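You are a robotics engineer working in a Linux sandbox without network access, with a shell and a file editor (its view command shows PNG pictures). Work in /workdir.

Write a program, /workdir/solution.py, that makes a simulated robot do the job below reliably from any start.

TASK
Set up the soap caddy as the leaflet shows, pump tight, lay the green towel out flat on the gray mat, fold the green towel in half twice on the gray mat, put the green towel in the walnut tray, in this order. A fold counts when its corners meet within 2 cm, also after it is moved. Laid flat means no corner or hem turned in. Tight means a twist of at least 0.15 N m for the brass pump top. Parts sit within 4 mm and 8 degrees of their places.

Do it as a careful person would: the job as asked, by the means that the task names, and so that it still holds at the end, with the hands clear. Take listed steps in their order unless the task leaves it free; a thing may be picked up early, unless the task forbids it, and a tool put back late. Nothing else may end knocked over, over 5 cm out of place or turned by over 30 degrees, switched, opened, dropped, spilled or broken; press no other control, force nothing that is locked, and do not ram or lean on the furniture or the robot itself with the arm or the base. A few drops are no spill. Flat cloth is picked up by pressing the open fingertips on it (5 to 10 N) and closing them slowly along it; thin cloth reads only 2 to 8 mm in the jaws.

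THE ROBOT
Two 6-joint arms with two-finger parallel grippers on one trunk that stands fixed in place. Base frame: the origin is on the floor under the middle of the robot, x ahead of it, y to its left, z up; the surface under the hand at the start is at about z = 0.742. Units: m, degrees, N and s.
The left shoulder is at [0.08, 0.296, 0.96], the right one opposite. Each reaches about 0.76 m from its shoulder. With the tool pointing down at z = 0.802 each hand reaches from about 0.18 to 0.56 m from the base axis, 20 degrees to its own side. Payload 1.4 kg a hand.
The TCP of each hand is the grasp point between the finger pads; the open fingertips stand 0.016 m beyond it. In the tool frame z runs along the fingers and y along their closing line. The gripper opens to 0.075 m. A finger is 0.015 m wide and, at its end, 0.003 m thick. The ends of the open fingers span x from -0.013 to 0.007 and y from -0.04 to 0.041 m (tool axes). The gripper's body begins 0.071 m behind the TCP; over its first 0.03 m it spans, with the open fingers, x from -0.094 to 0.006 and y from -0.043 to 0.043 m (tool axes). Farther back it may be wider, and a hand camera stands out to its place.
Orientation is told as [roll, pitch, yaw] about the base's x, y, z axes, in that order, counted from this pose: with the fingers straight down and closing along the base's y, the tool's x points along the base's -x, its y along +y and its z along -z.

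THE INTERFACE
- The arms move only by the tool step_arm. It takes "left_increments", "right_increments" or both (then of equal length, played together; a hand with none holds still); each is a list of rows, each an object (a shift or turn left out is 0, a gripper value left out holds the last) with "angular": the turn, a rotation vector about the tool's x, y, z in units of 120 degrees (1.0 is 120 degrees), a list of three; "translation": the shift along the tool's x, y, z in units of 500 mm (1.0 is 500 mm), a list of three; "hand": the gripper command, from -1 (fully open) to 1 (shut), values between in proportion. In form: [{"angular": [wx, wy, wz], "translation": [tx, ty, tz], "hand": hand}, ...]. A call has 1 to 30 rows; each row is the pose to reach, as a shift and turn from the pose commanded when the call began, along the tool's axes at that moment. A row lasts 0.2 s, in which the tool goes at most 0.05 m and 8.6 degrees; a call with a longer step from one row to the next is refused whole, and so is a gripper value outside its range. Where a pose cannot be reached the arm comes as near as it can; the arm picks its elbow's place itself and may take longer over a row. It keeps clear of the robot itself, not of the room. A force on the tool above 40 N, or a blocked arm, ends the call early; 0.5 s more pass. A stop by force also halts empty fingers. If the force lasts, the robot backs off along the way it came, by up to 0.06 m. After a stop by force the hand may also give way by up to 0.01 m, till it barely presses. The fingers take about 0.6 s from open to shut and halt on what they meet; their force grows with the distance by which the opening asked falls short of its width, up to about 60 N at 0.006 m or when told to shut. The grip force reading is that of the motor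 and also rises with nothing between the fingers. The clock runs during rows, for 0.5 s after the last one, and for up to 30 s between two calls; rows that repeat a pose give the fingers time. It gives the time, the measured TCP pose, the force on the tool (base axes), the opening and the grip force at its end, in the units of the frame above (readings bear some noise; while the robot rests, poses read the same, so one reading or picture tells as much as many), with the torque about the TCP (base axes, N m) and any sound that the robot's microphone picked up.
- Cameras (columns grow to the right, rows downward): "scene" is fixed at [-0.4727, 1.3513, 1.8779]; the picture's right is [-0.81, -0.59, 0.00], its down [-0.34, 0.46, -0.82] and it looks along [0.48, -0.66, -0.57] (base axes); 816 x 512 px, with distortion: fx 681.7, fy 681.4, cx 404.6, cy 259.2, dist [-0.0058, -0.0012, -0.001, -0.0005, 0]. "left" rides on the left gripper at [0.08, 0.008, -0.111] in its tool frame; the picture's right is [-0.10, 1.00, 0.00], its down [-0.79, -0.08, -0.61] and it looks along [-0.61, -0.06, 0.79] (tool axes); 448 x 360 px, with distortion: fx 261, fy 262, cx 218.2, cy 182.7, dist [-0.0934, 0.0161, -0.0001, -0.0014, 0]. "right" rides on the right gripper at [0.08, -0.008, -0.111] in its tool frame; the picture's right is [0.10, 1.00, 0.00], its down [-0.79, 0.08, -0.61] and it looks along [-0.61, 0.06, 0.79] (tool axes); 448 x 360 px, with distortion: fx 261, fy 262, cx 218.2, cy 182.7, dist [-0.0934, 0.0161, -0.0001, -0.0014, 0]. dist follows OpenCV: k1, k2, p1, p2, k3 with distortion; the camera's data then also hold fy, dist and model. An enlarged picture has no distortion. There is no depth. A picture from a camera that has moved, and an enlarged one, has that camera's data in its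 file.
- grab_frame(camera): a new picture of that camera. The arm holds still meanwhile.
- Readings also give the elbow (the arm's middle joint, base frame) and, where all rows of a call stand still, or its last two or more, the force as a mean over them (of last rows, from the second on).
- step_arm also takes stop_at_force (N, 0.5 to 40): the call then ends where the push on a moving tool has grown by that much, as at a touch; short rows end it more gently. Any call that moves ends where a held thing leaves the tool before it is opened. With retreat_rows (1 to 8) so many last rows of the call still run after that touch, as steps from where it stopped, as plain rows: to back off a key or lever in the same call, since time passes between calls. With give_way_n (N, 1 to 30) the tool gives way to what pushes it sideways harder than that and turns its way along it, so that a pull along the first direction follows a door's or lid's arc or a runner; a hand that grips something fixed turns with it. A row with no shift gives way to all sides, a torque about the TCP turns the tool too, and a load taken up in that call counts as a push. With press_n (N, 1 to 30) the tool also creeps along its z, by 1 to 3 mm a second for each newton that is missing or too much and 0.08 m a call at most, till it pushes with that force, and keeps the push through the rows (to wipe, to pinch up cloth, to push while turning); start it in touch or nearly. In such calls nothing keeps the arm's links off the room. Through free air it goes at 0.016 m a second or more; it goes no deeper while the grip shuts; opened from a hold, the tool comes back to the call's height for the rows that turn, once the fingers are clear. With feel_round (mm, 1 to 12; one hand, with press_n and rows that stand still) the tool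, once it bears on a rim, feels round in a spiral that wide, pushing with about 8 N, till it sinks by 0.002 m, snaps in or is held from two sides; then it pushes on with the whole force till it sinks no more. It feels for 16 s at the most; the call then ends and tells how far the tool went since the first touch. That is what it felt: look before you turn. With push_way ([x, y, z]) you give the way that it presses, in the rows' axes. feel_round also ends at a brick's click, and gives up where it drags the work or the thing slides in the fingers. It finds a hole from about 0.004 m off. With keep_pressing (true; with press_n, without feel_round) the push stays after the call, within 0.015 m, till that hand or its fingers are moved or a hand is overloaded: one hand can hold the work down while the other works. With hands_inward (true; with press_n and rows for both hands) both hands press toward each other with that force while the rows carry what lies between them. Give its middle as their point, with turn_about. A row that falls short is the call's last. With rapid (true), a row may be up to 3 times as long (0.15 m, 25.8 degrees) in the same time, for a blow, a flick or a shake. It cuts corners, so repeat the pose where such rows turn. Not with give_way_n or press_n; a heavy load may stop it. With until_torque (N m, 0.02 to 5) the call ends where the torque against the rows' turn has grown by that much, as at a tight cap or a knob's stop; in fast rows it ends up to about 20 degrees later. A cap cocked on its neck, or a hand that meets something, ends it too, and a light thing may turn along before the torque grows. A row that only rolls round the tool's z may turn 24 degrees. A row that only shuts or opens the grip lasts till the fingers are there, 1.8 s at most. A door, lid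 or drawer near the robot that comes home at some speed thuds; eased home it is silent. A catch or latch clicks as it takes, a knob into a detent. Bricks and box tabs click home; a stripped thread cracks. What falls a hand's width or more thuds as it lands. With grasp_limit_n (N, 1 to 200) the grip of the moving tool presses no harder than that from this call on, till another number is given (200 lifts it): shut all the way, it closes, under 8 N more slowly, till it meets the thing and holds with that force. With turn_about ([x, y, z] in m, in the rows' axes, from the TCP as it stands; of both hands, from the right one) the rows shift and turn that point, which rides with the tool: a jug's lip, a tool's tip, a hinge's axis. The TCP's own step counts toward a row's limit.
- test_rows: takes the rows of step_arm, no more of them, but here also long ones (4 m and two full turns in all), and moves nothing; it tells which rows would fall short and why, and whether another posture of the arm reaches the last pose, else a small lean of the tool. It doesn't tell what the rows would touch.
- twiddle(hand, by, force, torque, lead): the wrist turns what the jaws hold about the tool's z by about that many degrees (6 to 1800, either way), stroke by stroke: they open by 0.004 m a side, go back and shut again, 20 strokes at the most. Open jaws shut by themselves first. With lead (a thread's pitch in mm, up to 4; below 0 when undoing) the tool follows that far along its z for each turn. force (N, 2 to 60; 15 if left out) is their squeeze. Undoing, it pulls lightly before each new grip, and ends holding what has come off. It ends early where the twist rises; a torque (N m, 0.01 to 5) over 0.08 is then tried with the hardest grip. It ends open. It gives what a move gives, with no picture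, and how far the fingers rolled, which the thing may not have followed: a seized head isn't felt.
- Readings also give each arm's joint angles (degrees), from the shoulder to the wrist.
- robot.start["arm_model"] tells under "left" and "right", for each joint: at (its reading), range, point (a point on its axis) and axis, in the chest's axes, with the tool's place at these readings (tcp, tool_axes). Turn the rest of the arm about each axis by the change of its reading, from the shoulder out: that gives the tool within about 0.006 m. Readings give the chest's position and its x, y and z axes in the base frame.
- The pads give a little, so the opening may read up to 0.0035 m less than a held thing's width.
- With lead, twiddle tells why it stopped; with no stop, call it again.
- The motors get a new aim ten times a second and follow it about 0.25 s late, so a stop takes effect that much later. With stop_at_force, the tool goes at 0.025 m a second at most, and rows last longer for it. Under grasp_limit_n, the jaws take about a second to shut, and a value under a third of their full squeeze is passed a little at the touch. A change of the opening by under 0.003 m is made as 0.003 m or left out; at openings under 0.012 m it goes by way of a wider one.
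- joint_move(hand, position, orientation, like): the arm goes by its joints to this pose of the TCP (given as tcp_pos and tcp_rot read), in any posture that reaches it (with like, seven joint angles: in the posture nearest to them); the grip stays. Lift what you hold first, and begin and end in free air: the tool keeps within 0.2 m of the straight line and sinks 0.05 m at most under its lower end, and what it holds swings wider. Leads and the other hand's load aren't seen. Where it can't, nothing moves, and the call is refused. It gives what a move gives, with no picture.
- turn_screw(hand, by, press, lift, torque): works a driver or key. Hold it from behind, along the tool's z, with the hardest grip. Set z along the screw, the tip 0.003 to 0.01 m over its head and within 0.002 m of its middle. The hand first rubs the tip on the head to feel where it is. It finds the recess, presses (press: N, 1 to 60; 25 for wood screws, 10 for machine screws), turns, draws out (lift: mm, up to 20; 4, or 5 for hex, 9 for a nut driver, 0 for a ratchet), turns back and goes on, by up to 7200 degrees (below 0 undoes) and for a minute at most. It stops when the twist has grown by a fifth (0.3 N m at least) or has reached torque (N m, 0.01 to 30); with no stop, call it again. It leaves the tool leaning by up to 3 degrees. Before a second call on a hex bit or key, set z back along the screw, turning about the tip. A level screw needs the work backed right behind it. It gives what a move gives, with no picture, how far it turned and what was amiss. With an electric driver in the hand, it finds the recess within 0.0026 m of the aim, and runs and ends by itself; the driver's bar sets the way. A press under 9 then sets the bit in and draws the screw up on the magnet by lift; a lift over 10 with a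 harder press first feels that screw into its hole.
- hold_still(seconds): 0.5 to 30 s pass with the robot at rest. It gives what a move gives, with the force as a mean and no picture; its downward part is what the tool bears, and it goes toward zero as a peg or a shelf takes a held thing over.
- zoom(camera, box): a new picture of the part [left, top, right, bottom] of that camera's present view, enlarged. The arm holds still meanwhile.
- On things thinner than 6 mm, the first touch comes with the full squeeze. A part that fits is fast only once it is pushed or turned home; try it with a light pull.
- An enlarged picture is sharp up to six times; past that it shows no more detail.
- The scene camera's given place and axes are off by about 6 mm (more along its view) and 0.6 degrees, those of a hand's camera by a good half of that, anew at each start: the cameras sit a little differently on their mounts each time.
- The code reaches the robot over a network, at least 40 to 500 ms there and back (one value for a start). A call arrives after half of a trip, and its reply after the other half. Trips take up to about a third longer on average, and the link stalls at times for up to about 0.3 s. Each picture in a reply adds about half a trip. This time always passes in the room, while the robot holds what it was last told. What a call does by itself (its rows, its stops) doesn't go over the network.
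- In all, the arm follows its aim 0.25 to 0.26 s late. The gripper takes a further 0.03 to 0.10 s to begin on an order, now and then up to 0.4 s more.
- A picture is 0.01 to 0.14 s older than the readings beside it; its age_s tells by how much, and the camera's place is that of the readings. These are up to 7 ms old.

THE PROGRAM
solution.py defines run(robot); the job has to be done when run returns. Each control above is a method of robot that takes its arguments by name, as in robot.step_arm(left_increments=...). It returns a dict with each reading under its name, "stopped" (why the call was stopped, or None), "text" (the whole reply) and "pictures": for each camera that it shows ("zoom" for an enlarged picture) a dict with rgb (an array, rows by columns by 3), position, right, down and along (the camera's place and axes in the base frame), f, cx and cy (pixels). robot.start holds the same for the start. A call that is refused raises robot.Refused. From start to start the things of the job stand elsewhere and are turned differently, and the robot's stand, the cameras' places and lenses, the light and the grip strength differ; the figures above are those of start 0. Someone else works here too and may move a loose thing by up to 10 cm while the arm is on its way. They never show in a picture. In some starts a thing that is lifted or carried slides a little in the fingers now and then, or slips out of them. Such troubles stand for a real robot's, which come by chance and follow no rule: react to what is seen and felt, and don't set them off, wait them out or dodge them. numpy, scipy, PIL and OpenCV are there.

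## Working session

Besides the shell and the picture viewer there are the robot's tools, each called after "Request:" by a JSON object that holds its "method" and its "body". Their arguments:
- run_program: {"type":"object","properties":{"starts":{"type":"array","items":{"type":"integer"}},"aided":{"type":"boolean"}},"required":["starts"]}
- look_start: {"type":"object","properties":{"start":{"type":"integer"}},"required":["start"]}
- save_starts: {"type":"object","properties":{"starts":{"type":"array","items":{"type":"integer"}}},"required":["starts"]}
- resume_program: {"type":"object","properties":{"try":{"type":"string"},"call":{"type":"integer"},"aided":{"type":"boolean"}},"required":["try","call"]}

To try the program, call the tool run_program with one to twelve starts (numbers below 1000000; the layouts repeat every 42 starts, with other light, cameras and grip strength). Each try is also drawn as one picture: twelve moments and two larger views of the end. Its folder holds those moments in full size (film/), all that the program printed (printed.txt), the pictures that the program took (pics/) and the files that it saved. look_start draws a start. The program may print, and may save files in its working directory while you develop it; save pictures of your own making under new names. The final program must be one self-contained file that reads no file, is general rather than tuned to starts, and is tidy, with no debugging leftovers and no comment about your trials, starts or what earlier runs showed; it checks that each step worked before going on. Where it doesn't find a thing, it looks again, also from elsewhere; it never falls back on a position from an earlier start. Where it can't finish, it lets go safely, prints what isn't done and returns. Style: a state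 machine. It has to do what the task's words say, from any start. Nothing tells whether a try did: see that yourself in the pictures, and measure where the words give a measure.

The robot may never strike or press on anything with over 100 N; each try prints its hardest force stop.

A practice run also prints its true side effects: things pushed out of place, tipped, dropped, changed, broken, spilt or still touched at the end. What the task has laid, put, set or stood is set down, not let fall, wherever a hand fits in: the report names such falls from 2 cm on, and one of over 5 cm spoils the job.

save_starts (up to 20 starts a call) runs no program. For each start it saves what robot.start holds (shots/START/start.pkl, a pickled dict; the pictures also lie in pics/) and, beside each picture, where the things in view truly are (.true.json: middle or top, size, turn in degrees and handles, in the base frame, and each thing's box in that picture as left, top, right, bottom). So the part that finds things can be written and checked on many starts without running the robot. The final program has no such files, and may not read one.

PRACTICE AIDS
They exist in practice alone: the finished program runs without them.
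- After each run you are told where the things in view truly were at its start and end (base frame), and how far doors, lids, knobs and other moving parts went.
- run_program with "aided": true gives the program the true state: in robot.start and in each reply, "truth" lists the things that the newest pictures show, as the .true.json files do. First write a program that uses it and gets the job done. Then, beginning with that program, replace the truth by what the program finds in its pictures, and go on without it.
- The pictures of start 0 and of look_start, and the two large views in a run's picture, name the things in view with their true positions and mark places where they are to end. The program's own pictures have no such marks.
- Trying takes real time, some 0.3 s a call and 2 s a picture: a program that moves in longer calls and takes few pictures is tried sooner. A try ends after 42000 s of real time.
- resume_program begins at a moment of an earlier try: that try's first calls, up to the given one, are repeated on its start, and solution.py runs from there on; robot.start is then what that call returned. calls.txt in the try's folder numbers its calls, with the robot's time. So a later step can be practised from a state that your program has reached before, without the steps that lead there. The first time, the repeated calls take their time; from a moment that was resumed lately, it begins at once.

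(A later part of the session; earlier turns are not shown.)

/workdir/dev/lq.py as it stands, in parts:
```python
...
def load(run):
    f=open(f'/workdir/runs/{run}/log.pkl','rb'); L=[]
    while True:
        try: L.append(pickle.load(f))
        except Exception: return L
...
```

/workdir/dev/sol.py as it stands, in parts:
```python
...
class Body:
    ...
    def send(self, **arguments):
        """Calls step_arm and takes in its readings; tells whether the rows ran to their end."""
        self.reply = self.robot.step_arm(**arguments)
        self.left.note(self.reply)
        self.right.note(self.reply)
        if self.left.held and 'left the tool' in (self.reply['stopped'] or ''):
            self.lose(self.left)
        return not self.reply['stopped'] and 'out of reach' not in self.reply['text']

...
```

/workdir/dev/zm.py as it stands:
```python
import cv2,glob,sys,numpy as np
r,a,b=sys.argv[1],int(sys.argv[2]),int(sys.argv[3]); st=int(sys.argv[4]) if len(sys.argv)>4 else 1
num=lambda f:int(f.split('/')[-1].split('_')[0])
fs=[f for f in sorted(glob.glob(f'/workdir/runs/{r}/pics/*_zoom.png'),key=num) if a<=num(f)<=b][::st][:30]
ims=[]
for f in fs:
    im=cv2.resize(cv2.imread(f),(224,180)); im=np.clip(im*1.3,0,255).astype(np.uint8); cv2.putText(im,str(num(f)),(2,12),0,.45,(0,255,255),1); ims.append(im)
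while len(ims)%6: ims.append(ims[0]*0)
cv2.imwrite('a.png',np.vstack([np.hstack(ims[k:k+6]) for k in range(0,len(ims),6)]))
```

Request:
{"method": "run_program", "body": {"starts": [474,475,476,477,478,479,480,481,482,483,484,485]}}

```text
start 474: the program ran to its end; ended at 1134 s after 705 calls; force stops 0; side effects: none; picture: runs/086_start474/film.png
truly, at the start (base frame, m): square soap bottle middle [0.434, 0.527, 0.785], turned -43.0 degrees; votive candle middle [0.262, 0.546, 0.765], turned 106.0 degrees; soap dish middle [0.311, 0.437, 0.749], turned 2.0 degrees; guest soap middle [0.282, 0.282, 0.751], turned 7.0 degrees; brass pump top middle [0.537, 0.399, 0.755], turned -71.0 degrees; green towel middle [0.565, -0.361, 0.759], its own corners [[0.542, -0.27, 0.743], [0.512, -0.379, 0.743], [0.535, -0.451, 0.761], [0.604, -0.257, 0.743]], 33% lying open; gray mat top [0.405, 0.005, 0.742], turned -90.0 degrees; walnut tray top [0.321, -0.353, 0.746], turned -96.0 degrees; walnut tray middle [0.321, -0.353, 0.751], turned -96.0 degrees; pump stand middle [0.449, 0.433, 0.76], turned -90.0 degrees; marble soap caddy middle [0.4, 0.31, 0.751], turned -90.0 degrees; soap caddy leaflet middle [0.687, 0.124, 0.873], turned -92.0 degrees
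truly, at the end (base frame, m): square soap bottle middle [0.433, 0.344, 0.793], turned -91.0 degrees; votive candle middle [0.434, 0.272, 0.779], turned 16.0 degrees; soap dish middle [0.368, 0.311, 0.765], turned -90.0 degrees; guest soap middle [0.369, 0.311, 0.776], turned -90.0 degrees; brass pump top middle [0.425, 0.342, 0.831], turned -166.0 degrees; green towel middle [0.323, -0.357, 0.758], its own corners [[0.384, -0.267, 0.759], [0.387, -0.272, 0.755], [0.386, -0.274, 0.749], [0.385, -0.282, 0.77]], 25% lying open; gray mat top [0.405, 0.005, 0.742], turned -90.0 degrees; walnut tray top [0.321, -0.353, 0.746], turned -97.0 degrees; marble soap caddy middle [0.4, 0.31, 0.751], turned -90.0 degrees; walnut tray middle [0.321, -0.353, 0.751], turned -97.0 degrees; pump stand middle [0.449, 0.433, 0.76], turned -90.0 degrees; soap caddy leaflet middle [0.687, 0.124, 0.873], turned -92.0 degrees
Setback in "seat the pump": the pump slipped out of the jaws
All done

start 475: the program ran to its end; ended at 897 s after 598 calls; force stops 0; side effects: none; picture: runs/086_start475/film.png
truly, at the start (base frame, m): square soap bottle middle [0.278, 0.509, 0.785], turned -14.0 degrees; votive candle middle [0.227, 0.325, 0.765], turned -94.0 degrees; soap dish middle [0.214, 0.417, 0.749], turned 7.0 degrees; guest soap middle [0.213, 0.266, 0.751], turned 0.0 degrees; brass pump top middle [0.482, 0.531, 0.755], turned 74.0 degrees; green towel middle [0.498, -0.399, 0.76], its own corners [[0.508, -0.303, 0.743], [0.444, -0.394, 0.743], [0.402, -0.517, 0.743], [0.599, -0.332, 0.745]], 38% lying open; gray mat top [0.355, 0.005, 0.742], turned -90.0 degrees; walnut tray top [0.279, -0.35, 0.746], turned -87.0 degrees; marble soap caddy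 middle [0.35, 0.31, 0.751], turned -90.0 degrees; pump stand middle [0.399, 0.433, 0.76], turned -90.0 degrees; soap caddy leaflet middle [0.644, 0.254, 0.873], turned -88.0 degrees; walnut tray middle [0.279, -0.35, 0.751], turned -87.0 degrees
truly, at the end (base frame, m): square soap bottle middle [0.383, 0.344, 0.793], turned -91.0 degrees; votive candle middle [0.383, 0.273, 0.779], turned -129.0 degrees; soap dish middle [0.318, 0.31, 0.765], turned -90.0 degrees; guest soap middle [0.317, 0.31, 0.776], turned -89.0 degrees; brass pump top middle [0.392, 0.342, 0.831], turned -14.0 degrees; green towel middle [0.283, -0.34, 0.759], its own corners [[0.338, -0.249, 0.76], [0.338, -0.253, 0.755], [0.339, -0.251, 0.749], [0.335, -0.257, 0.771]], 25% lying open; gray mat top [0.355, 0.005, 0.742], turned -90.0 degrees; walnut tray top [0.279, -0.35, 0.746], turned -87.0 degrees; marble soap caddy middle [0.35, 0.31, 0.751], turned -90.0 degrees; walnut tray middle [0.279, -0.35, 0.751], turned -87.0 degrees; pump stand middle [0.399, 0.433, 0.76], turned -90.0 degrees; soap caddy leaflet middle [0.644, 0.254, 0.873], turned -88.0 degrees
Setback in "seat the candle": the candle slipped out of the jaws
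All done

start 476: the program ran to its end; ended at 735 s after 627 calls; force stops 0; side effects: none; picture: runs/086_start476/film.png
truly, at the start (base frame, m): square soap bottle middle [0.646, 0.379, 0.785], turned 95.0 degrees; votive candle middle [0.345, 0.326, 0.765], turned -92.0 degrees; soap dish middle [0.423, 0.425, 0.749], turned -4.0 degrees; guest soap middle [0.369, 0.264, 0.751], turned -4.0 degrees; brass pump top middle [0.431, 0.54, 0.755], turned 115.0 degrees; green towel middle [0.664, -0.381, 0.759], its own corners [[0.678, -0.288, 0.743], [0.609, -0.37, 0.743], [0.566, -0.475, 0.775], [0.764, -0.311, 0.743]], 37% lying open; gray mat top [0.505, 0.005, 0.742], turned -90.0 degrees; walnut tray top [0.457, -0.381, 0.746], turned -82.0 degrees; walnut tray middle [0.457, -0.381, 0.751], turned -82.0 degrees; pump stand middle [0.549, 0.433, 0.76], turned -90.0 degrees; marble soap caddy middle [0.5, 0.31, 0.751], turned -90.0 degrees
truly, at the end (base frame, m): square soap bottle middle [0.483, 0.424, 0.785], turned 86.0 degrees; votive candle middle [0.345, 0.326, 0.765], turned -92.0 degrees; soap dish middle [0.418, 0.426, 0.749], turned -5.0 degrees; guest soap middle [0.369, 0.264, 0.751], turned -4.0 degrees; brass pump top middle [0.489, 0.431, 0.83], turned 51.0 degrees; green towel middle [0.664, -0.381, 0.759], its own corners [[0.678, -0.288, 0.743], [0.609, -0.37, 0.743], [0.566, -0.475, 0.775], [0.764, -0.311, 0.743]], 37% lying open; gray mat top [0.505, 0.005, 0.742], turned -90.0 degrees; walnut tray top [0.457, -0.381, 0.746], turned -82.0 degrees; walnut tray middle [0.457, -0.381, 0.751], turned -82.0 degrees; marble soap caddy middle [0.499, 0.311, 0.751], turned -89.0 degrees; pump stand middle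 [0.557, 0.435, 0.76], turned -88.0 degrees
Setback in "seat the pump": the pump does not go in
Setback in "set down": no clear way for the left arm
Setback in "seat the bottle": the pump was not found
Setback in "seat the bottle": the pump was not found
Setback in "seat the bottle": the pump was not found
Setback in "seat the bottle": the pump was not found
Setback in "seat the bottle": the pump could not be made out
Setback in "seat the bottle": the pump was not found
Not done: pump on and tight, candle in its pocket, dish in its pocket, soap in the dish, towel flat on the mat, first fold, second fold, towel neatly in the tray

start 477: the program ran to its end; ended at 902 s after 587 calls; force stops 0; side effects: none; picture: runs/086_start477/film.png
truly, at the start (base frame, m): square soap bottle middle [0.415, 0.508, 0.785], turned -51.0 degrees; votive candle middle [0.362, 0.348, 0.765], turned -99.0 degrees; soap dish middle [0.395, 0.423, 0.749], turned 3.0 degrees; guest soap middle [0.379, 0.26, 0.751], turned 2.0 degrees; brass pump top middle [0.642, 0.376, 0.757], turned -52.0 degrees; green towel middle [0.644, -0.403, 0.76], its own corners [[0.646, -0.315, 0.743], [0.584, -0.401, 0.743], [0.584, -0.457, 0.765], [0.714, -0.323, 0.743]], 35% lying open; gray mat top [0.505, 0.005, 0.742], turned -90.0 degrees; walnut tray top [0.433, -0.364, 0.746], turned -105.0 degrees; marble soap caddy middle [0.5, 0.31, 0.751], turned -90.0 degrees; walnut tray middle [0.433, -0.364, 0.751], turned -105.0 degrees
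truly, at the end (base frame, m): square soap bottle middle [0.533, 0.344, 0.793], turned -91.0 degrees; votive candle middle [0.533, 0.273, 0.779], turned -121.0 degrees; soap dish middle [0.467, 0.31, 0.765], turned -90.0 degrees; guest soap middle [0.466, 0.31, 0.776], turned -90.0 degrees; brass pump top middle [0.524, 0.343, 0.831], turned -176.0 degrees; green towel middle [0.438, -0.362, 0.758], its own corners [[0.518, -0.293, 0.755], [0.519, -0.29, 0.762], [0.519, -0.304, 0.769], [0.517, -0.293, 0.749]], 26% lying open; gray mat top [0.505, 0.005, 0.742], turned -90.0 degrees; walnut tray top [0.433, -0.364, 0.746], turned -105.0 degrees; walnut tray middle [0.433, -0.364, 0.751], turned -105.0 degrees; marble soap caddy middle [0.5, 0.31, 0.751], turned -90.0 degrees; pump stand middle [0.677, 0.351, 0.76], turned -64.0 degrees
Setback in "seat the pump": the pump slipped out of the jaws
All done

start 478: the program ran to its end; ended at 1322 s after 672 calls; force stops 0; side effects: none; picture: runs/086_start478/film.png
truly, at the start (base frame, m): square soap bottle middle [0.261, 0.52, 0.785], turned 173.0 degrees; votive candle middle [0.226, 0.331, 0.765], turned -90.0 degrees; soap dish middle [0.262, 0.429, 0.749], turned 0.0 degrees; guest soap middle [0.233, 0.264, 0.751], turned 4.0 degrees; brass pump top middle [0.402, 0.5, 0.755], turned -92.0 degrees; green towel middle [0.526, -0.365, 0.759], its own corners [[0.555, -0.282, 0.743], [0.47, -0.352, 0.743], [0.461, -0.409, 0.771], [0.595, -0.276, 0.743]], 33% lying open; gray mat top [0.355, 0.005, 0.742], turned -90.0 degrees; walnut tray top [0.312, -0.375, 0.746], turned -92.0 degrees; marble soap caddy middle [0.35, 0.31, 0.751], turned -90.0 degrees; pump stand middle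 [0.399, 0.433, 0.76], turned -90.0 degrees; walnut tray middle [0.312, -0.375, 0.751], turned -92.0 degrees; soap caddy leaflet middle [0.688, 0.183, 0.873], turned -85.0 degrees
truly, at the end (base frame, m): square soap bottle middle [0.383, 0.344, 0.793], turned 89.0 degrees; votive candle middle [0.384, 0.273, 0.779], turned -146.0 degrees; soap dish middle [0.318, 0.31, 0.765], turned -90.0 degrees; guest soap middle [0.319, 0.309, 0.776], turned -89.0 degrees; brass pump top middle [0.392, 0.342, 0.831], turned -13.0 degrees; green towel middle [0.322, -0.369, 0.759], its own corners [[0.385, -0.283, 0.759], [0.391, -0.29, 0.756], [0.389, -0.291, 0.749], [0.385, -0.292, 0.773]], 26% lying open; gray mat top [0.355, 0.005, 0.742], turned -90.0 degrees; walnut tray top [0.312, -0.375, 0.746], turned -92.0 degrees; marble soap caddy middle [0.35, 0.31, 0.751], turned -90.0 degrees; walnut tray middle [0.312, -0.375, 0.751], turned -92.0 degrees; pump stand middle [0.399, 0.433, 0.76], turned -90.0 degrees; soap caddy leaflet middle [0.688, 0.183, 0.873], turned -85.0 degrees
Setback in "seat the soap": the soap has moved
All done

start 479: the program ran to its end; ended at 1129 s after 723 calls; force stops 0; side effects: none; picture: runs/086_start479/film.png
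truly, at the start (base frame, m): square soap bottle middle [0.389, 0.646, 0.785], turned -32.0 degrees; votive candle middle [0.196, 0.365, 0.765], turned -81.0 degrees; soap dish middle [0.237, 0.533, 0.749], turned 9.0 degrees; guest soap middle [0.299, 0.638, 0.751], turned -103.0 degrees; brass pump top middle [0.587, 0.44, 0.755], turned -32.0 degrees; green towel middle [0.57, -0.236, 0.759], its own corners [[0.565, -0.14, 0.743], [0.519, -0.241, 0.743], [0.502, -0.307, 0.762], [0.643, -0.143, 0.743]], 34% lying open; gray mat top [0.355, 0.105, 0.742], turned -90.0 degrees; walnut tray top [0.268, -0.268, 0.746], turned -96.0 degrees; pump stand middle [0.399, 0.533, 0.76], turned -90.0 degrees; marble soap caddy middle [0.35, 0.41, 0.751], turned -90.0 degrees; walnut tray middle [0.268, -0.268, 0.751], turned -96.0 degrees; soap caddy leaflet middle [0.689, 0.162, 0.873], turned -85.0 degrees
truly, at the end (base frame, m): square soap bottle middle [0.383, 0.444, 0.793], turned -91.0 degrees; votive candle middle [0.383, 0.373, 0.779], turned -96.0 degrees; soap dish middle [0.318, 0.41, 0.765], turned -89.0 degrees; guest soap middle [0.319, 0.41, 0.776], turned 91.0 degrees; brass pump top middle [0.374, 0.442, 0.831], turned -165.0 degrees; green towel middle [0.267, -0.26, 0.759], its own corners [[0.329, -0.169, 0.76], [0.327, -0.179, 0.755], [0.327, -0.183, 0.749], [0.331, -0.178, 0.768]], 26% lying open; gray mat top [0.355, 0.105, 0.742], turned -90.0 degrees; walnut tray top [0.268, -0.268, 0.746], turned -96.0 degrees; walnut tray middle [0.268, -0.268, 0.751], turned -96.0 degrees; marble soap caddy middle [0.35, 0.41, 0.751], turned -90.0 degrees; pump stand middle [0.399, 0.533, 0.76], turned -90.0 degrees; soap caddy leaflet middle [0.689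, 0.162, 0.873], turned -85.0 degrees
All done

start 480: the program ran to its end; ended at 1813 s after 972 calls; force stops 0; side effects: none; picture: runs/086_start480/film.png
truly, at the start (base frame, m): square soap bottle middle [0.585, 0.305, 0.785], turned 82.0 degrees; votive candle middle [0.371, 0.324, 0.765], turned 12.0 degrees; soap dish middle [0.268, 0.3, 0.749], turned 11.0 degrees; guest soap middle [0.262, 0.396, 0.751], turned -85.0 degrees; brass pump top middle [0.583, 0.416, 0.755], turned 161.0 degrees; green towel middle [0.57, -0.463, 0.759], its own corners [[0.603, -0.379, 0.743], [0.515, -0.45, 0.743], [0.497, -0.51, 0.767], [0.677, -0.404, 0.743]], 32% lying open; gray mat top [0.405, -0.095, 0.742], turned -90.0 degrees; walnut tray top [0.319, -0.463, 0.746], turned -85.0 degrees; pump stand middle [0.449, 0.333, 0.76], turned -90.0 degrees; marble soap caddy middle [0.4, 0.21, 0.751], turned -90.0 degrees
truly, at the end (base frame, m): square soap bottle middle [0.433, 0.244, 0.793], turned 89.0 degrees; votive candle middle [0.434, 0.173, 0.779], turned -20.0 degrees; soap dish middle [0.368, 0.21, 0.765], turned -90.0 degrees; guest soap middle [0.366, 0.211, 0.776], turned 90.0 degrees; brass pump top middle [0.441, 0.241, 0.831], turned -20.0 degrees; green towel middle [0.325, -0.467, 0.758], its own corners [[0.383, -0.385, 0.767], [0.381, -0.378, 0.749], [0.381, -0.379, 0.755], [0.378, -0.373, 0.765]], 26% lying open; gray mat top [0.405, -0.095, 0.742], turned -90.0 degrees; walnut tray top [0.319, -0.463, 0.746], turned -85.0 degrees; marble soap caddy middle [0.4, 0.21, 0.751], turned -90.0 degrees; pump stand middle [0.449, 0.333, 0.76], turned -90.0 degrees; walnut tray middle [0.319, -0.463, 0.751], turned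 -85.0 degrees
Setback in "shake the towel out": the towel hangs in a lump
All done

start 481: the program ran to its end; ended at 991 s after 594 calls; force stops 0; side effects: none; picture: runs/086_start481/film.png
truly, at the start (base frame, m): square soap bottle middle [0.176, 0.631, 0.785], turned 9.0 degrees; votive candle middle [0.294, 0.575, 0.765], turned 88.0 degrees; soap dish middle [0.206, 0.536, 0.749], turned 12.0 degrees; guest soap middle [0.236, 0.412, 0.751], turned 1.0 degrees; brass pump top middle [0.351, 0.57, 0.759], turned -7.0 degrees; green towel middle [0.53, -0.187, 0.762], its own corners [[0.528, -0.093, 0.743], [0.472, -0.185, 0.743], [0.465, -0.245, 0.766], [0.588, -0.112, 0.743]], 33% lying open; gray mat top [0.355, 0.155, 0.742], turned -90.0 degrees; walnut tray top [0.294, -0.233, 0.746], turned -74.0 degrees; marble soap caddy middle [0.35, 0.46, 0.751], turned -90.0 degrees; walnut tray middle [0.294, -0.233, 0.751], turned -74.0 degrees; pump stand middle [0.399, 0.583, 0.76], turned -90.0 degrees
truly, at the end (base frame, m): square soap bottle middle [0.383, 0.494, 0.793], turned -91.0 degrees; votive candle middle [0.384, 0.423, 0.779], turned -4.0 degrees; soap dish middle [0.318, 0.46, 0.765], turned -90.0 degrees; guest soap middle [0.317, 0.459, 0.776], turned -89.0 degrees; brass pump top middle [0.375, 0.49, 0.831], turned -152.0 degrees; green towel middle [0.301, -0.23, 0.759], its own corners [[0.342, -0.133, 0.755], [0.34, -0.13, 0.763], [0.346, -0.142, 0.768], [0.34, -0.133, 0.749]], 26% lying open; gray mat top [0.355, 0.155, 0.742], turned -90.0 degrees; walnut tray top [0.294, -0.233, 0.746], turned -74.0 degrees; walnut tray middle [0.294, -0.233, 0.751], turned -74.0 degrees; marble soap caddy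 middle [0.35, 0.46, 0.751], turned -90.0 degrees; pump stand middle [0.399, 0.583, 0.76], turned -90.0 degrees; soap caddy leaflet middle [0.695, 0.258, 0.873], turned -90.0 degrees
Setback in "seat the pump": no clear way for the left arm
All done

start 482: the program ran to its end; ended at 1347 s after 725 calls; force stops 0; side effects: none; picture: runs/086_start482/film.png
truly, at the start (base frame, m): square soap bottle middle [0.596, 0.469, 0.785], turned -53.0 degrees; votive candle middle [0.285, 0.386, 0.765], turned -123.0 degrees; soap dish middle [0.375, 0.522, 0.749], turned 90.0 degrees; guest soap middle [0.265, 0.309, 0.751], turned 11.0 degrees; brass pump top middle [0.261, 0.54, 0.755], turned -94.0 degrees; green towel middle [0.576, -0.351, 0.759], its own corners [[0.574, -0.267, 0.743], [0.525, -0.358, 0.743], [0.513, -0.423, 0.768], [0.665, -0.266, 0.743]], 32% lying open; gray mat top [0.405, 0.005, 0.742], turned -90.0 degrees; walnut tray top [0.31, -0.381, 0.746], turned -90.0 degrees; pump stand middle [0.449, 0.433, 0.76], turned -90.0 degrees; marble soap caddy middle [0.4, 0.31, 0.751], turned -90.0 degrees; walnut tray middle [0.31, -0.381, 0.751], turned -90.0 degrees
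truly, at the end (base frame, m): square soap bottle middle [0.433, 0.344, 0.793], turned -91.0 degrees; votive candle middle [0.434, 0.273, 0.779], turned 174.0 degrees; soap dish middle [0.368, 0.31, 0.765], turned -90.0 degrees; guest soap middle [0.367, 0.31, 0.776], turned -89.0 degrees; brass pump top middle [0.442, 0.343, 0.831], turned -6.0 degrees; green towel middle [0.309, -0.381, 0.759], its own corners [[0.36, -0.29, 0.755], [0.363, -0.288, 0.766], [0.368, -0.299, 0.768], [0.36, -0.291, 0.749]], 26% lying open; gray mat top [0.405, 0.005, 0.742], turned -90.0 degrees; walnut tray top [0.31, -0.381, 0.746], turned -90.0 degrees; marble soap caddy middle [0.4, 0.31, 0.751], turned -90.0 degrees; walnut tray middle [0.31, -0.381, 0.751], turned -90.0 degrees; pump stand middle [0.449, 0.433, 0.76], turned -90.0 degrees
All done

start 483: the program ran to its end; ended at 1173 s after 675 calls; force stops 0; side effects: none; picture: runs/086_start483/film.png
truly, at the start (base frame, m): square soap bottle middle [0.692, 0.431, 0.785], turned 5.0 degrees; votive candle middle [0.384, 0.33, 0.765], turned -102.0 degrees; soap dish middle [0.362, 0.415, 0.749], turned -8.0 degrees; guest soap middle [0.358, 0.251, 0.751], turned 3.0 degrees; brass pump top middle [0.47, 0.453, 0.755], turned -52.0 degrees; green towel middle [0.63, -0.358, 0.758], its own corners [[0.615, -0.262, 0.743], [0.58, -0.37, 0.743], [0.583, -0.458, 0.763], [0.69, -0.251, 0.743]], 34% lying open; gray mat top [0.505, 0.005, 0.742], turned -90.0 degrees; walnut tray top [0.421, -0.377, 0.746], turned -98.0 degrees; marble soap caddy middle [0.5, 0.31, 0.751], turned -90.0 degrees; pump stand middle [0.549, 0.433, 0.76], turned -90.0 degrees; walnut tray middle [0.421, -0.377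, 0.751], turned -98.0 degrees
truly, at the end (base frame, m): square soap bottle middle [0.533, 0.344, 0.793], turned 89.0 degrees; votive candle middle [0.532, 0.273, 0.779], turned -107.0 degrees; soap dish middle [0.468, 0.31, 0.765], turned -90.0 degrees; guest soap middle [0.468, 0.309, 0.776], turned -90.0 degrees; brass pump top middle [0.524, 0.344, 0.831], turned -180.0 degrees; green towel middle [0.427, -0.378, 0.758], its own corners [[0.491, -0.292, 0.762], [0.494, -0.296, 0.756], [0.493, -0.301, 0.749], [0.491, -0.302, 0.771]], 26% lying open; gray mat top [0.505, 0.005, 0.742], turned -90.0 degrees; walnut tray top [0.421, -0.377, 0.746], turned -98.0 degrees; walnut tray middle [0.421, -0.377, 0.751], turned -98.0 degrees; marble soap caddy middle [0.5, 0.31, 0.751], turned -90.0 degrees; pump stand middle [0.549, 0.433, 0.76], turned -90.0 degrees
All done

start 484: the program ran to its end; ended at 1049 s after 779 calls; force stops 0; side effects: none; picture: runs/086_start484/film.png
truly, at the start (base frame, m): square soap bottle middle [0.431, 0.474, 0.785], turned 154.0 degrees; votive candle middle [0.531, 0.501, 0.765], turned -5.0 degrees; soap dish middle [0.327, 0.409, 0.749], turned 138.0 degrees; guest soap middle [0.306, 0.226, 0.751], turned 25.0 degrees; brass pump top middle [0.552, 0.393, 0.755], turned -173.0 degrees; green towel middle [0.604, -0.465, 0.76], its own corners [[0.601, -0.357, 0.743], [0.552, -0.466, 0.743], [0.525, -0.601, 0.754], [0.682, -0.384, 0.743]], 38% lying open; gray mat top [0.455, -0.045, 0.742], turned -90.0 degrees; walnut tray top [0.384, -0.411, 0.746], turned -80.0 degrees; marble soap caddy middle [0.45, 0.26, 0.751], turned -90.0 degrees; pump stand middle [0.516, 0.382, 0.76], turned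 -90.0 degrees; walnut tray middle [0.384, -0.411, 0.751], turned -80.0 degrees; soap caddy leaflet middle [0.746, 0.143, 0.873], turned -92.0 degrees
truly, at the end (base frame, m): square soap bottle middle [0.484, 0.293, 0.793], turned 88.0 degrees; votive candle middle [0.483, 0.221, 0.779], turned -124.0 degrees; soap dish middle [0.419, 0.259, 0.765], turned 90.0 degrees; guest soap middle [0.419, 0.258, 0.776], turned -90.0 degrees; brass pump top middle [0.49, 0.287, 0.831], turned -45.0 degrees; green towel middle [0.386, -0.417, 0.758], its own corners [[0.427, -0.328, 0.767], [0.425, -0.323, 0.749], [0.425, -0.32, 0.754], [0.42, -0.315, 0.762]], 26% lying open; gray mat top [0.455, -0.045, 0.742], turned -90.0 degrees; walnut tray top [0.384, -0.411, 0.746], turned -80.0 degrees; marble soap caddy middle [0.451, 0.259, 0.751], turned -91.0 degrees; walnut tray middle [0.384, -0.411, 0.751], turned -80.0 degrees; pump stand middle [0.509, 0.381, 0.76], turned -85.0 degrees
All done

start 485: the program ran to its end; ended at 862 s after 627 calls; force stops 0; side effects: none; picture: runs/086_start485/film.png
truly, at the start (base frame, m): square soap bottle middle [0.37, 0.43, 0.785], turned -94.0 degrees; votive candle middle [0.291, 0.359, 0.765], turned -90.0 degrees; soap dish middle [0.349, 0.523, 0.749], turned 69.0 degrees; guest soap middle [0.272, 0.303, 0.751], turned 0.0 degrees; brass pump top middle [0.483, 0.42, 0.785], turned -140.0 degrees; green towel middle [0.607, -0.347, 0.76], its own corners [[0.611, -0.243, 0.743], [0.551, -0.343, 0.743], [0.516, -0.474, 0.75], [0.694, -0.274, 0.743]], 38% lying open; gray mat top [0.405, 0.005, 0.742], turned -90.0 degrees; walnut tray top [0.352, -0.376, 0.746], turned -98.0 degrees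; marble soap caddy middle [0.4, 0.31, 0.751], turned -90.0 degrees; pump stand middle [0.458, 0.438, 0.76], turned -99.0 degrees; soap caddy leaflet middle [0.675, 0.305, 0.873], turned -78.0 degrees; walnut tray middle [0.352, -0.376, 0.751], turned -98.0 degrees
truly, at the end (base frame, m): square soap bottle middle [0.433, 0.344, 0.793], turned -91.0 degrees; votive candle middle [0.434, 0.273, 0.779], turned -168.0 degrees; soap dish middle [0.368, 0.31, 0.765], turned -90.0 degrees; guest soap middle [0.368, 0.312, 0.776], turned -89.0 degrees; brass pump top middle [0.442, 0.346, 0.831], turned 13.0 degrees; green towel middle [0.358, -0.387, 0.758], its own corners [[0.429, -0.309, 0.754], [0.429, -0.305, 0.764], [0.431, -0.319, 0.769], [0.428, -0.312, 0.749]], 26% lying open; gray mat top [0.405, 0.005, 0.742], turned -90.0 degrees; walnut tray top [0.352, -0.376, 0.746], turned -98.0 degrees; marble soap caddy middle [0.4, 0.31, 0.751], turned -90.0 degrees; walnut tray middle [0.352, -0.376, 0.751], turned -98.0 degrees; pump stand middle [0.458, 0.438, 0.76], turned -99.0 degrees; soap caddy leaflet middle [0.675, 0.305, 0.873], turned -78.0 degrees
All done
```

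```bash
cd /workdir/dev; ls ../runs/086_start476; ls ../runs/086_start476/pics | grep zoom.png | sort -n | tr '\n' ' ' | sed 's/_zoom.png//g' | cut -c1-900; cat ../runs/086_start476/pics/100_*.json | head -40; python zm.py 086_start476 55 260 2
```

```text
calls.txt
film
film.png
pics
printed.txt
solution.py
003 006 008 010 013 015 017 019 022 025 027 030 032 034 037 040 042 045 046 048 049 052 056 065 067 068 076 077 088 089 091 092 095 096 098 099 102 105 112 114 120 121 123 124 127 131 136 138 139 149 150 161 162 173 174 185 186 197 198 208 209 220 221 232 233 244 245 255 256 267 268 279 280 290 291 302 303 314 315 325 326 340 343 345 347 349 351 353 355 357 359 362 364 366 368 370 372 375 377 379 381 383 385 387 388 390 391 394 396 398 400 402 404 406 408 410 413 415 417 418 420 421 423 425 428 430 432 434 436 438 440 442 444 446 449 451 453 455 457 459 461 463 465 467 470 471 473 474 476 478 480 482 484 486 488 490 493 495 497 499 501 503 505 507 509 511 514 516 518 520 522 523 525 526 528 530 532 535 537 539 541 543 545 547 549 551 552 554 555 557 559 562 564 566 568 570 572 574 576 578 580 582 585 586 588 589 591 593 595 597 599 601 603 605 607 609 611 614 615 617 618 620 622 624 626 cat: '../runs/086_start476/pics/100_*.json': No such file or directory
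```

View /workdir/dev/a.png

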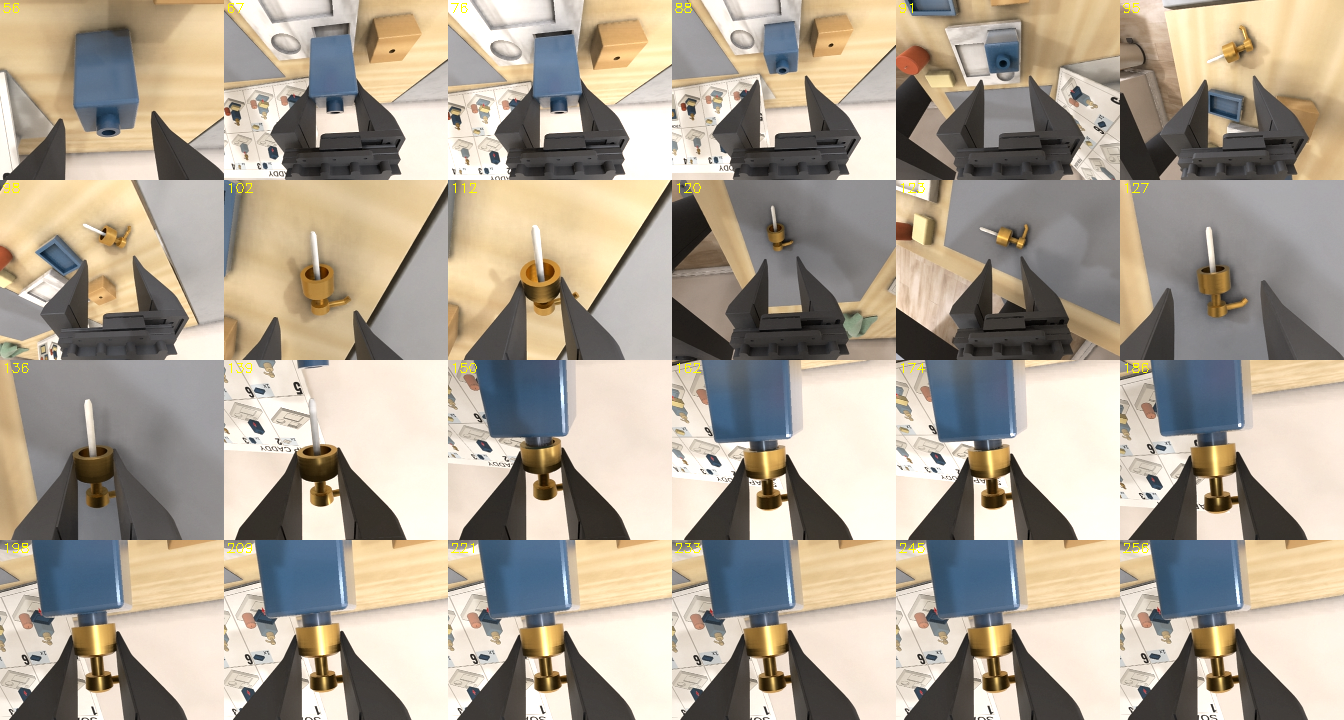

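```bash
cd /workdir/dev; cat > ins.py <<'E'
import glob,re,sys
for d in sorted(glob.glob('/workdir/runs/0[5-9]*/out.txt')):
    if d.split('/')[-2]<sys.argv[1]: continue
    s=open(d).read()
    for blk in re.split(r'\n?== ',s):
        if blk.startswith('seat the pump'):
            for seg in blk.split('plan pump')[1:]:
                h=re.findall(r'down \[\s*(\S+)\s+(\S+)\s+([-\d.]+)\s*\]',seg)
                if h: print(d.split('/')[-2],' '.join(x[2] for x in h),'|',re.findall(r'filled (\w+ \[.*?\] \[.*?\])',seg)[:1],re.findall('Setback.*: (.*)',seg))
E
python ins.py 057 | cut -c1-200; python - <<'E'
import json,glob,numpy as np
for n in (138,149,161,173,185,197,208,220,232,244,255,267,279,290,302,314,325):
    j=json.load(open('/workdir/runs/086_start476/pics/%03d_zoom.json'%n)); print(n,(np.array(j['position'])*1e3).round(1),np.round(j['along'],3))
E
```

```text
057_start11 4.3 3.9 0.8 | ['True [-0.2 -1.6  0. ] [0.5 0.1 0. ]'] []
057_start2 3.5 3.4 -0.7 | ['True [-0.5  0.3  0. ] [-0.5  0.3  0. ]'] []
057_start21 0.1 | ['True [-0.5 -0.9  0. ] [ 1.  -0.3  0. ]'] []
057_start45 -0.8 | ['True [-0.9  0.4  0. ] [-0.3  0.4  0. ]'] []
057_start48 -1.4 | ['True [-0.7  0.6  0. ] [ 0.9 -0.1  0. ]'] []
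057_start50 -1.2 | ['False [-3.1  0.8  1.2] [  0.6 -12.4   0. ]'] []
057_start50 -2.3 | ['True [0.2 0.2 0. ] [0.2 0.3 0. ]'] []
057_start51 1.3 4.7 4.4 0.8 | ['True [-0.9  0.4  0. ] [-0.4  0.5  0. ]'] []
057_start52 3.8 4.3 0. | ['True [-0.7 -1.1  0. ] [0.6 0.2 0. ]'] []
057_start54 2. 1.9 1.4 -1.4 | ['False [-1.1 -0.6  1.7] [ 5.7 -6.8  0. ]'] []
057_start54 2.2 2. 2. 2.1 1.7 -1.6 | ['True [1.3 0.6 0. ] [-0.6 -0.7  0. ]'] []
057_start61 3.1 -1.7 | ['True [ 0.1 -0.3  0. ] [ 0.9 -0.1  0. ]'] []
057_start64 4.5 4. 3.9 4.2 4.1 -0. | ['True [-0.3  0.8  0. ] [0.  0.5 0. ]'] []
057_start79 2.4 2.4 2.1 2.2 2.3 3.4 3. 2.5 1.1 1.5 -1. | ['True [-0.3 -0.4  0. ] [ 1.1 -0.2  0. ]'] []
064_start252 -1.8 | ['True [-0.2 -0.9  0. ] [0.6 0.  0. ]'] []
064_start253 3.3 1.8 -0.9 | ['True [-0.4 -0.5  0. ] [1.3 0.5 0. ]'] []
064_start256 3.4 3.9 -0.8 | ['True [0.4 0.8 0. ] [-0.3  0.6  0. ]'] []
064_start257 3.1 -1.3 | ['True [ 0.6 -0.7  0. ] [0.9 0.5 0. ]'] []
064_start259 3.9 -0.9 | ['True [-0.4  0.5  0. ] [0.5 0.6 0. ]'] []
064_start265 -0.4 | ['True [-0.4  0.9  0. ] [-0.3  0.5  0. ]'] []
064_start266 -1.3 | ['True [-0.3  0.4  0. ] [1.  0.7 0. ]'] []
064_start269 -2.3 | ['True [ 0.5 -1.1  0.2] [0.4 0.3 0. ]'] []
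064_start271 2.9 3.3 4.9 5.1 4.7 3.6 5.7 6.2 6.7 6.9 7.9 8.2 | [] ['the pump does not go in']
064_start271 -2.2 | [] ['the pump could not be made out']
064_start272 -1.1 | ['True [-0.5  0.8  0. ] [-0.3  0.3  0. ]'] []
064_start275 1.5 2.5 2. 2.3 1.8 -2. | ['True [0.7 0.6 0. ] [-0.  -0.6  0. ]'] []
064_start289 1.7 -1.1 | ['True [ 0.1 -0.7  0. ] [ 1.1 -0.1  0. ]'] []
066_start296 2.4 2.3 2.8 1.8 1. -2.3 | ['True [ 0.  -0.7  0. ] [1.3 0.1 0. ]'] []
066_start297 2.2 1.9 -2.4 | ['True [ 0.  -0.2  0. ] [-0.3  0.4  0. ]'] []
066_start300 1.8 -2.8 | ['True [-0.1  0.7  0. ] [ 0.5 -0.2  0. ]'] []
066_start302 -2.2 | ['True [ 0.2 -0.3  0. ] [ 0.3 -0.2  0. ]'] []
066_start303 4.1 4. -0.2 | ['True [0.  0.3 0. ] [-0.2  0.4  0. ]'] []
066_start304 -0.4 | ['True [-0.2 -0.3  0. ] [ 1.2 -0.1  0. ]'] []
066_start305 2.8 3.1 0.4 | ['True [0.5 0.6 0. ] [0.5 0.1 0. ]'] []
066_start306 1.2 1.8 1.6 2.1 -1.5 | ['True [-0.1 -0.1  0. ] [-0.1  0.4  0. ]'] []
066_start309 3.3 -0.3 | ['True [ 0.8 -0.5  0.3] [ 0.4 -0.4  0. ]'] []
066_start310 4.8 1.1 0.8 1.5 4.9 5. 5.5 5.2 4.8 1.2 | ['True [-0.3  0.3  0. ] [-0.2 -0.9  0. ]'] []
066_start312 1.2 0.9 1.3 1.2 0.4 | ['True [-0.6  0.3  0. ] [-0.4  0.5  0. ]'] []
066_start313 0.3 | ['True [ 0.6 -0.5  0.2] [ 0.6 -0.1  0. ]'] []
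077_start328 3.9 4.2 3.5 3.8 4. 4.1 4.6 3.9 5.4 3.5 4.8 5.1 0.9 | ['True [-0.6 -0.   0. ] [-0.3  1.2  0. ]'] []
077_start329 3.3 0.3 | ['True [0.3 0.5 0. ] [-0.4  0.5  0. ]'] []
077_start330 0.1 | ['True [ 0.6 -0.6  0.1] [ 0.7 -0.   0. ]'] []
077_start332 -1.1 | ['True [ 1.2 -0.2  0. ] [-0.   0.4  0. ]'] []
077_start333 3.6 3.9 3.9 4.1 0.1 | ['True [ 0.  -0.2  0. ] [ 0.9 -0.6  0. ]'] []
077_start339 -0.9 | ['True [ 0.1 -0.3  0. ] [-0.8 -0.6  0. ]'] []
077_start355 2.4 -1.4 | ['True [ 0.4 -0.9  0. ] [0.6 0.  0. ]'] []
077_start357 3.4 -1.1 | ['True [ 0.8 -0.9  0.1] [ 0.5 -0.3  0. ]'] []
077_start358 3.7 3.1 -0.2 | ['True [-0.9  0.7  0. ] [0.2 0.8 0. ]'] []
077_start361 -0.7 | ['True [ 0.9 -0.5  0. ] [ 0.4 -0.3  0. ]'] []
077_start366 2.6 2. 0.6 | ['False [ 3.2 -1.3  1.5] [7.7 9.5 0. ]'] []
077_start366 -0.4 | ['True [0.3 0.5 0. ] [-0.  -0.4  0. ]'] []
081_start41 1.5 1.2 1.1 0.7 -1.3 | ['True [-0.4 -0.1  0. ] [ 0.6 -0.5  0. ]'] []
081_start415 3.3 -0.8 | ['True [0.6 0.2 0. ] [ 1.1 -0.5  0. ]'] []
081_start420 3.3 3.7 3.6 3.8 1.8 3.9 4.8 1.9 4.3 2.2 2.6 1.8 3.7 4.5 4.4 4.6 | [] ['the pump does not go in']
081_start420 -0.5 | ['True [-0.6  0.3  0. ] [-0.1 -0.6  0. ]'] []
081_start427 2.7 2.9 3.3 3.3 2.7 -1.1 | ['True [-1.4 -1.   0. ] [0.6 0.6 0. ]'] []
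081_start441 -0.8 | ['True [-0.4 -0.3  0. ] [ 1.  -0.6  0. ]'] []
081_start454 3.9 4.6 4.5 4.8 5. 1. | ['True [ 0.4 -0.   0. ] [-0.4  0.9  0. ]'] []
084_start455 -1.5 | ['True [-0.4  0.4  0. ] [-0.   0.5  0. ]'] []
084_start456 -2.2 | ['True [0.1 0.1 0. ] [0.3 0.8 0. ]'] []
138 [399.7 387.2 857.2] [ 0.845 -0.287  0.452]
149 [403.6 389.6 804.4] [ 0.832 -0.298  0.467]
161 [395.4 398.9 814. ] [ 0.854 -0.336  0.399]
173 [396.2 398.  816.2] [ 0.852 -0.338  0.4  ]
185 [378.1 396.4 850.2] [ 0.929 -0.302  0.213]
197 [377.7 377.8 879.6] [ 0.976 -0.217  0.007]
208 [379.7 376.7 878.8] [ 0.977 -0.211  0.009]
220 [379.9 379.1 877.4] [ 0.976 -0.22   0.012]
232 [379.  377.6 877.9] [ 0.976 -0.215  0.004]
244 [380.1 378.4 876.9] [ 0.977 -0.214  0.004]
255 [377.7 378.8 875.1] [ 0.977 -0.211  0.01 ]
267 [378.7 376.7 875.1] [ 0.98  -0.202  0.008]
279 [379.  379.4 874.7] [ 0.978 -0.21   0.004]
290 [378.7 378.8 874.6] [ 0.978 -0.209  0.002]
302 [381.2 379.9 875.1] [ 0.979 -0.205 -0.003]
314 [378.7 383.1 875.2] [ 0.977 -0.212 -0.012]
325 [378.2 380.9 876.2] [ 0.98  -0.196 -0.014]
```

```bash
cd /workdir/dev; python - <<'E'
import cv2,numpy as np
ims=[]
for n in (139,150,162,174,186,198):
    im=cv2.imread('/workdir/runs/086_start476/pics/%03d_zoom.png'%n); im=cv2.resize(im,(448,360)); cv2.putText(im,str(n),(2,14),0,.5,(0,0,255),1); ims.append(im)
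cv2.imwrite('a.png',np.vstack([np.hstack(ims[:3]),np.hstack(ims[3:])]))
E
sed -n 137,200p ../runs/086_start476/calls.txt | tr '\n' ';' | sed 's/ s step_arm//g'; grep -A22 "plan pump" ../runs/064_start271/out.txt | cut -c1-200 | head -50
```

```text
137 172.5;138 173.3;139 173.4 s zoom;140 173.5 s zoom;141 174.8;142 175.6;143 176.3;144 177.1;145 178.7;146 179.7;147 180.5;148 181.2;149 182.1;150 182.1 s zoom;151 182.3 s zoom;152 183.5;153 184.3;154 185.1;155 185.9;156 187.5;157 188.6;158 189.4;159 190.2;160 191.0;161 191.1 s zoom;162 191.2 s zoom;163 192.7;164 193.5;165 194.3;166 195.1;167 197.3;168 198.4;169 199.2;170 200.0;171 200.8;172 200.9 s zoom;173 201.0 s zoom;174 202.1;175 202.9;176 203.7;177 204.5;178 206.2;179 207.4;180 208.2;181 209.0;182 209.8;183 209.9 s zoom;184 210.0 s zoom;185 211.1;186 211.9;187 212.7;188 213.5;189 215.1;190 216.2;191 217.0;192 217.8;193 218.6;194 218.7 s zoom;195 218.8 s zoom;196 220.1;197 220.9;198 221.7;199 222.5;200 224.3;plan pump 7.7 5.4 False
confirm pump 0.73 [ 0.7  0.8 -0.1 12.8]
confirm pump 0.74 [ -0.3   0.1  -0.2 -18.7]
 grip 0.0191 H 0.68 [ 0.4 -0.1 -1.9] H 0.67 [  0.1   0.  -59.1] r18confirm pump 0.73 0.73 [-0.5 -4.3 -4. ] [ 0.4 -2.2 -0.2 19.3]
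plan pump 2.6 1.4 True
confirm pump 0.65 [ 0.9 -2.3 -0.  -4.7]
confirm pump 0.63 [-0.8 -0.3 -0.6 -5.8]
 grip 0.0288 H 0.59 [  0.   -0.3 -12.8] B 0.19 2 H 0.62 [-0.  -0.4 -4.7] r28 r6 B 0.16 3 H 0.54 [-0.4  0.9 -1. ] r5 r3 down [ 0.2 -0.3  2.9]
 r5 B 0.15 2 H 0.5 [ 0.2 -0.4  0.9] r4 r3 down [ 0.1 -0.1  3.3]
 r5 B 0.14 3 H 0.51 [ 0.2 -0.7 -2.9] r3 r3 down [0.8 0.3 4.9]
 r3 B 0.13 3 H 0.51 [ 0.3 -0.6 -1. ] r2 r1 down [ 0.7 -0.2  5.1]
 r4 B 0.19 3 H 0.54 [ 0.1 -0.4  1.3] r3 r2 down [-0.7 -0.4  4.7]
 r2 B 0.14 3 H 0.54 [ 0.2 -0.3  1.5] r1 r1 down [1.6 0.1 3.6]
 r2 B 0.16 2 H 0.49 [  0.8  -0.5 -11.5] r1 r0 down [-0.7  1.4  5.7]
 r3 B 0.14 1 H 0.52 [ 0.4 -0.6 -0.6] r3 r-0 down [-0.5 -1.3  6.2]
 r0 B 0.17 3 H 0.55 [ 0.2 -0.5 -0.1] r0 r-1 down [1.  0.3 6.7]
 r2 B 0.17 7 H 0.58 [ 0.3 -0.7 -0.3] r2 r-2 down [-1.2  0.4  6.9]
 r1 B 0.16 9 H 0.59 [ 0.1 -0.2 -0.4] r1 r-2 down [ 1.3 -1.7  7.9]
 r-0 B 0.1 13 H 0.56 [ 0.9 -0.  -6.7] r-0 r-3 down [0.8 0.9 8.2]
Setback in "seat the pump": the pump does not go in
== set down call 248 t=305 cpu=34
 SLID 0.18 H 0.34 [  2.1  -1.2 -96.6] r3== let go call 254 t=318 cpu=34
== seat the pump call 255 t=320 cpu=34
confirm pump 0.02 0.07 [  1.3 166.2  92.4] [-5.7  4.1  0.  15.7]
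lost pump
confirm pump 0.67 0.68 [-0.4 -5.6  1. ] [-0.7 -0.  -0.1 -0. ]
plan pump 2.4 0.1 False
confirm pump 0.68 [-0.3 -0.7  0.  12.9]
confirm pump 0.66 [ 1.   1.3  0.  -7.1]
 grip 0.0284 H 0.57 [1.4 0.1 0.4] H 0.59 [ 0.4 -0.6 -2.8] r5confirm pump 0.7 0.71 [-0.6 -1.6  1.5] [ 2.4 -2.8 -0.3 -4.5]
plan pump 2.6 1.5 True
confirm pump 0.64 [-0.5 -1.2 -0.4 -2. ]
confirm pump 0.65 [-0.4 -0.1 -0.1 -5.9]
 grip 0.0288 H 0.57 [  0.1  -1.  -14. ] B -0.01 1 H 0.61 [0.8 0.3 7. ] r28 r5 B -0.01 2 H 0.6 [ 0.3 -0.3  4. ] r4 r3 down [-0.3 -0.1 -2.2]
caddy 0.66 [ 0.7  0.5 -5.1] confirm pump 0.14 0.07 [ -1.3 470.5 -61.9] [    5.7    -3.8     0.1 -2100.3]
lost pump
confirm pump 0.29 0.26 [  7.9 199.  136.7] [ 2.5  1.5  0.1 16.7]
lost pump
confirm pump 0.21 0.28 [  -1.7 -232.2 -352.7] [  1.9 -11.2  -1.7   4.4]
lost pump
confirm pump 0.25 0.16 [   4.  -223.8   40.9] [  0.7  -2.3   0.1 -47.5]
lost pump
Setback in "seat the pump": the pump could not be made out
== set down call 431 t=551 cpu=64
== let go call 431 t=551 cpu=64
== seat the pump call 431 t=551 cpu=64
confirm pump 0.15 0.22 [ 13.1   2.1 -63.3] [ 2.7 -0.2 13.1 21.8]
lost pump
Setback in "seat the pump": the pump was not found
== set down call 459 t=590 cpu=70
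```

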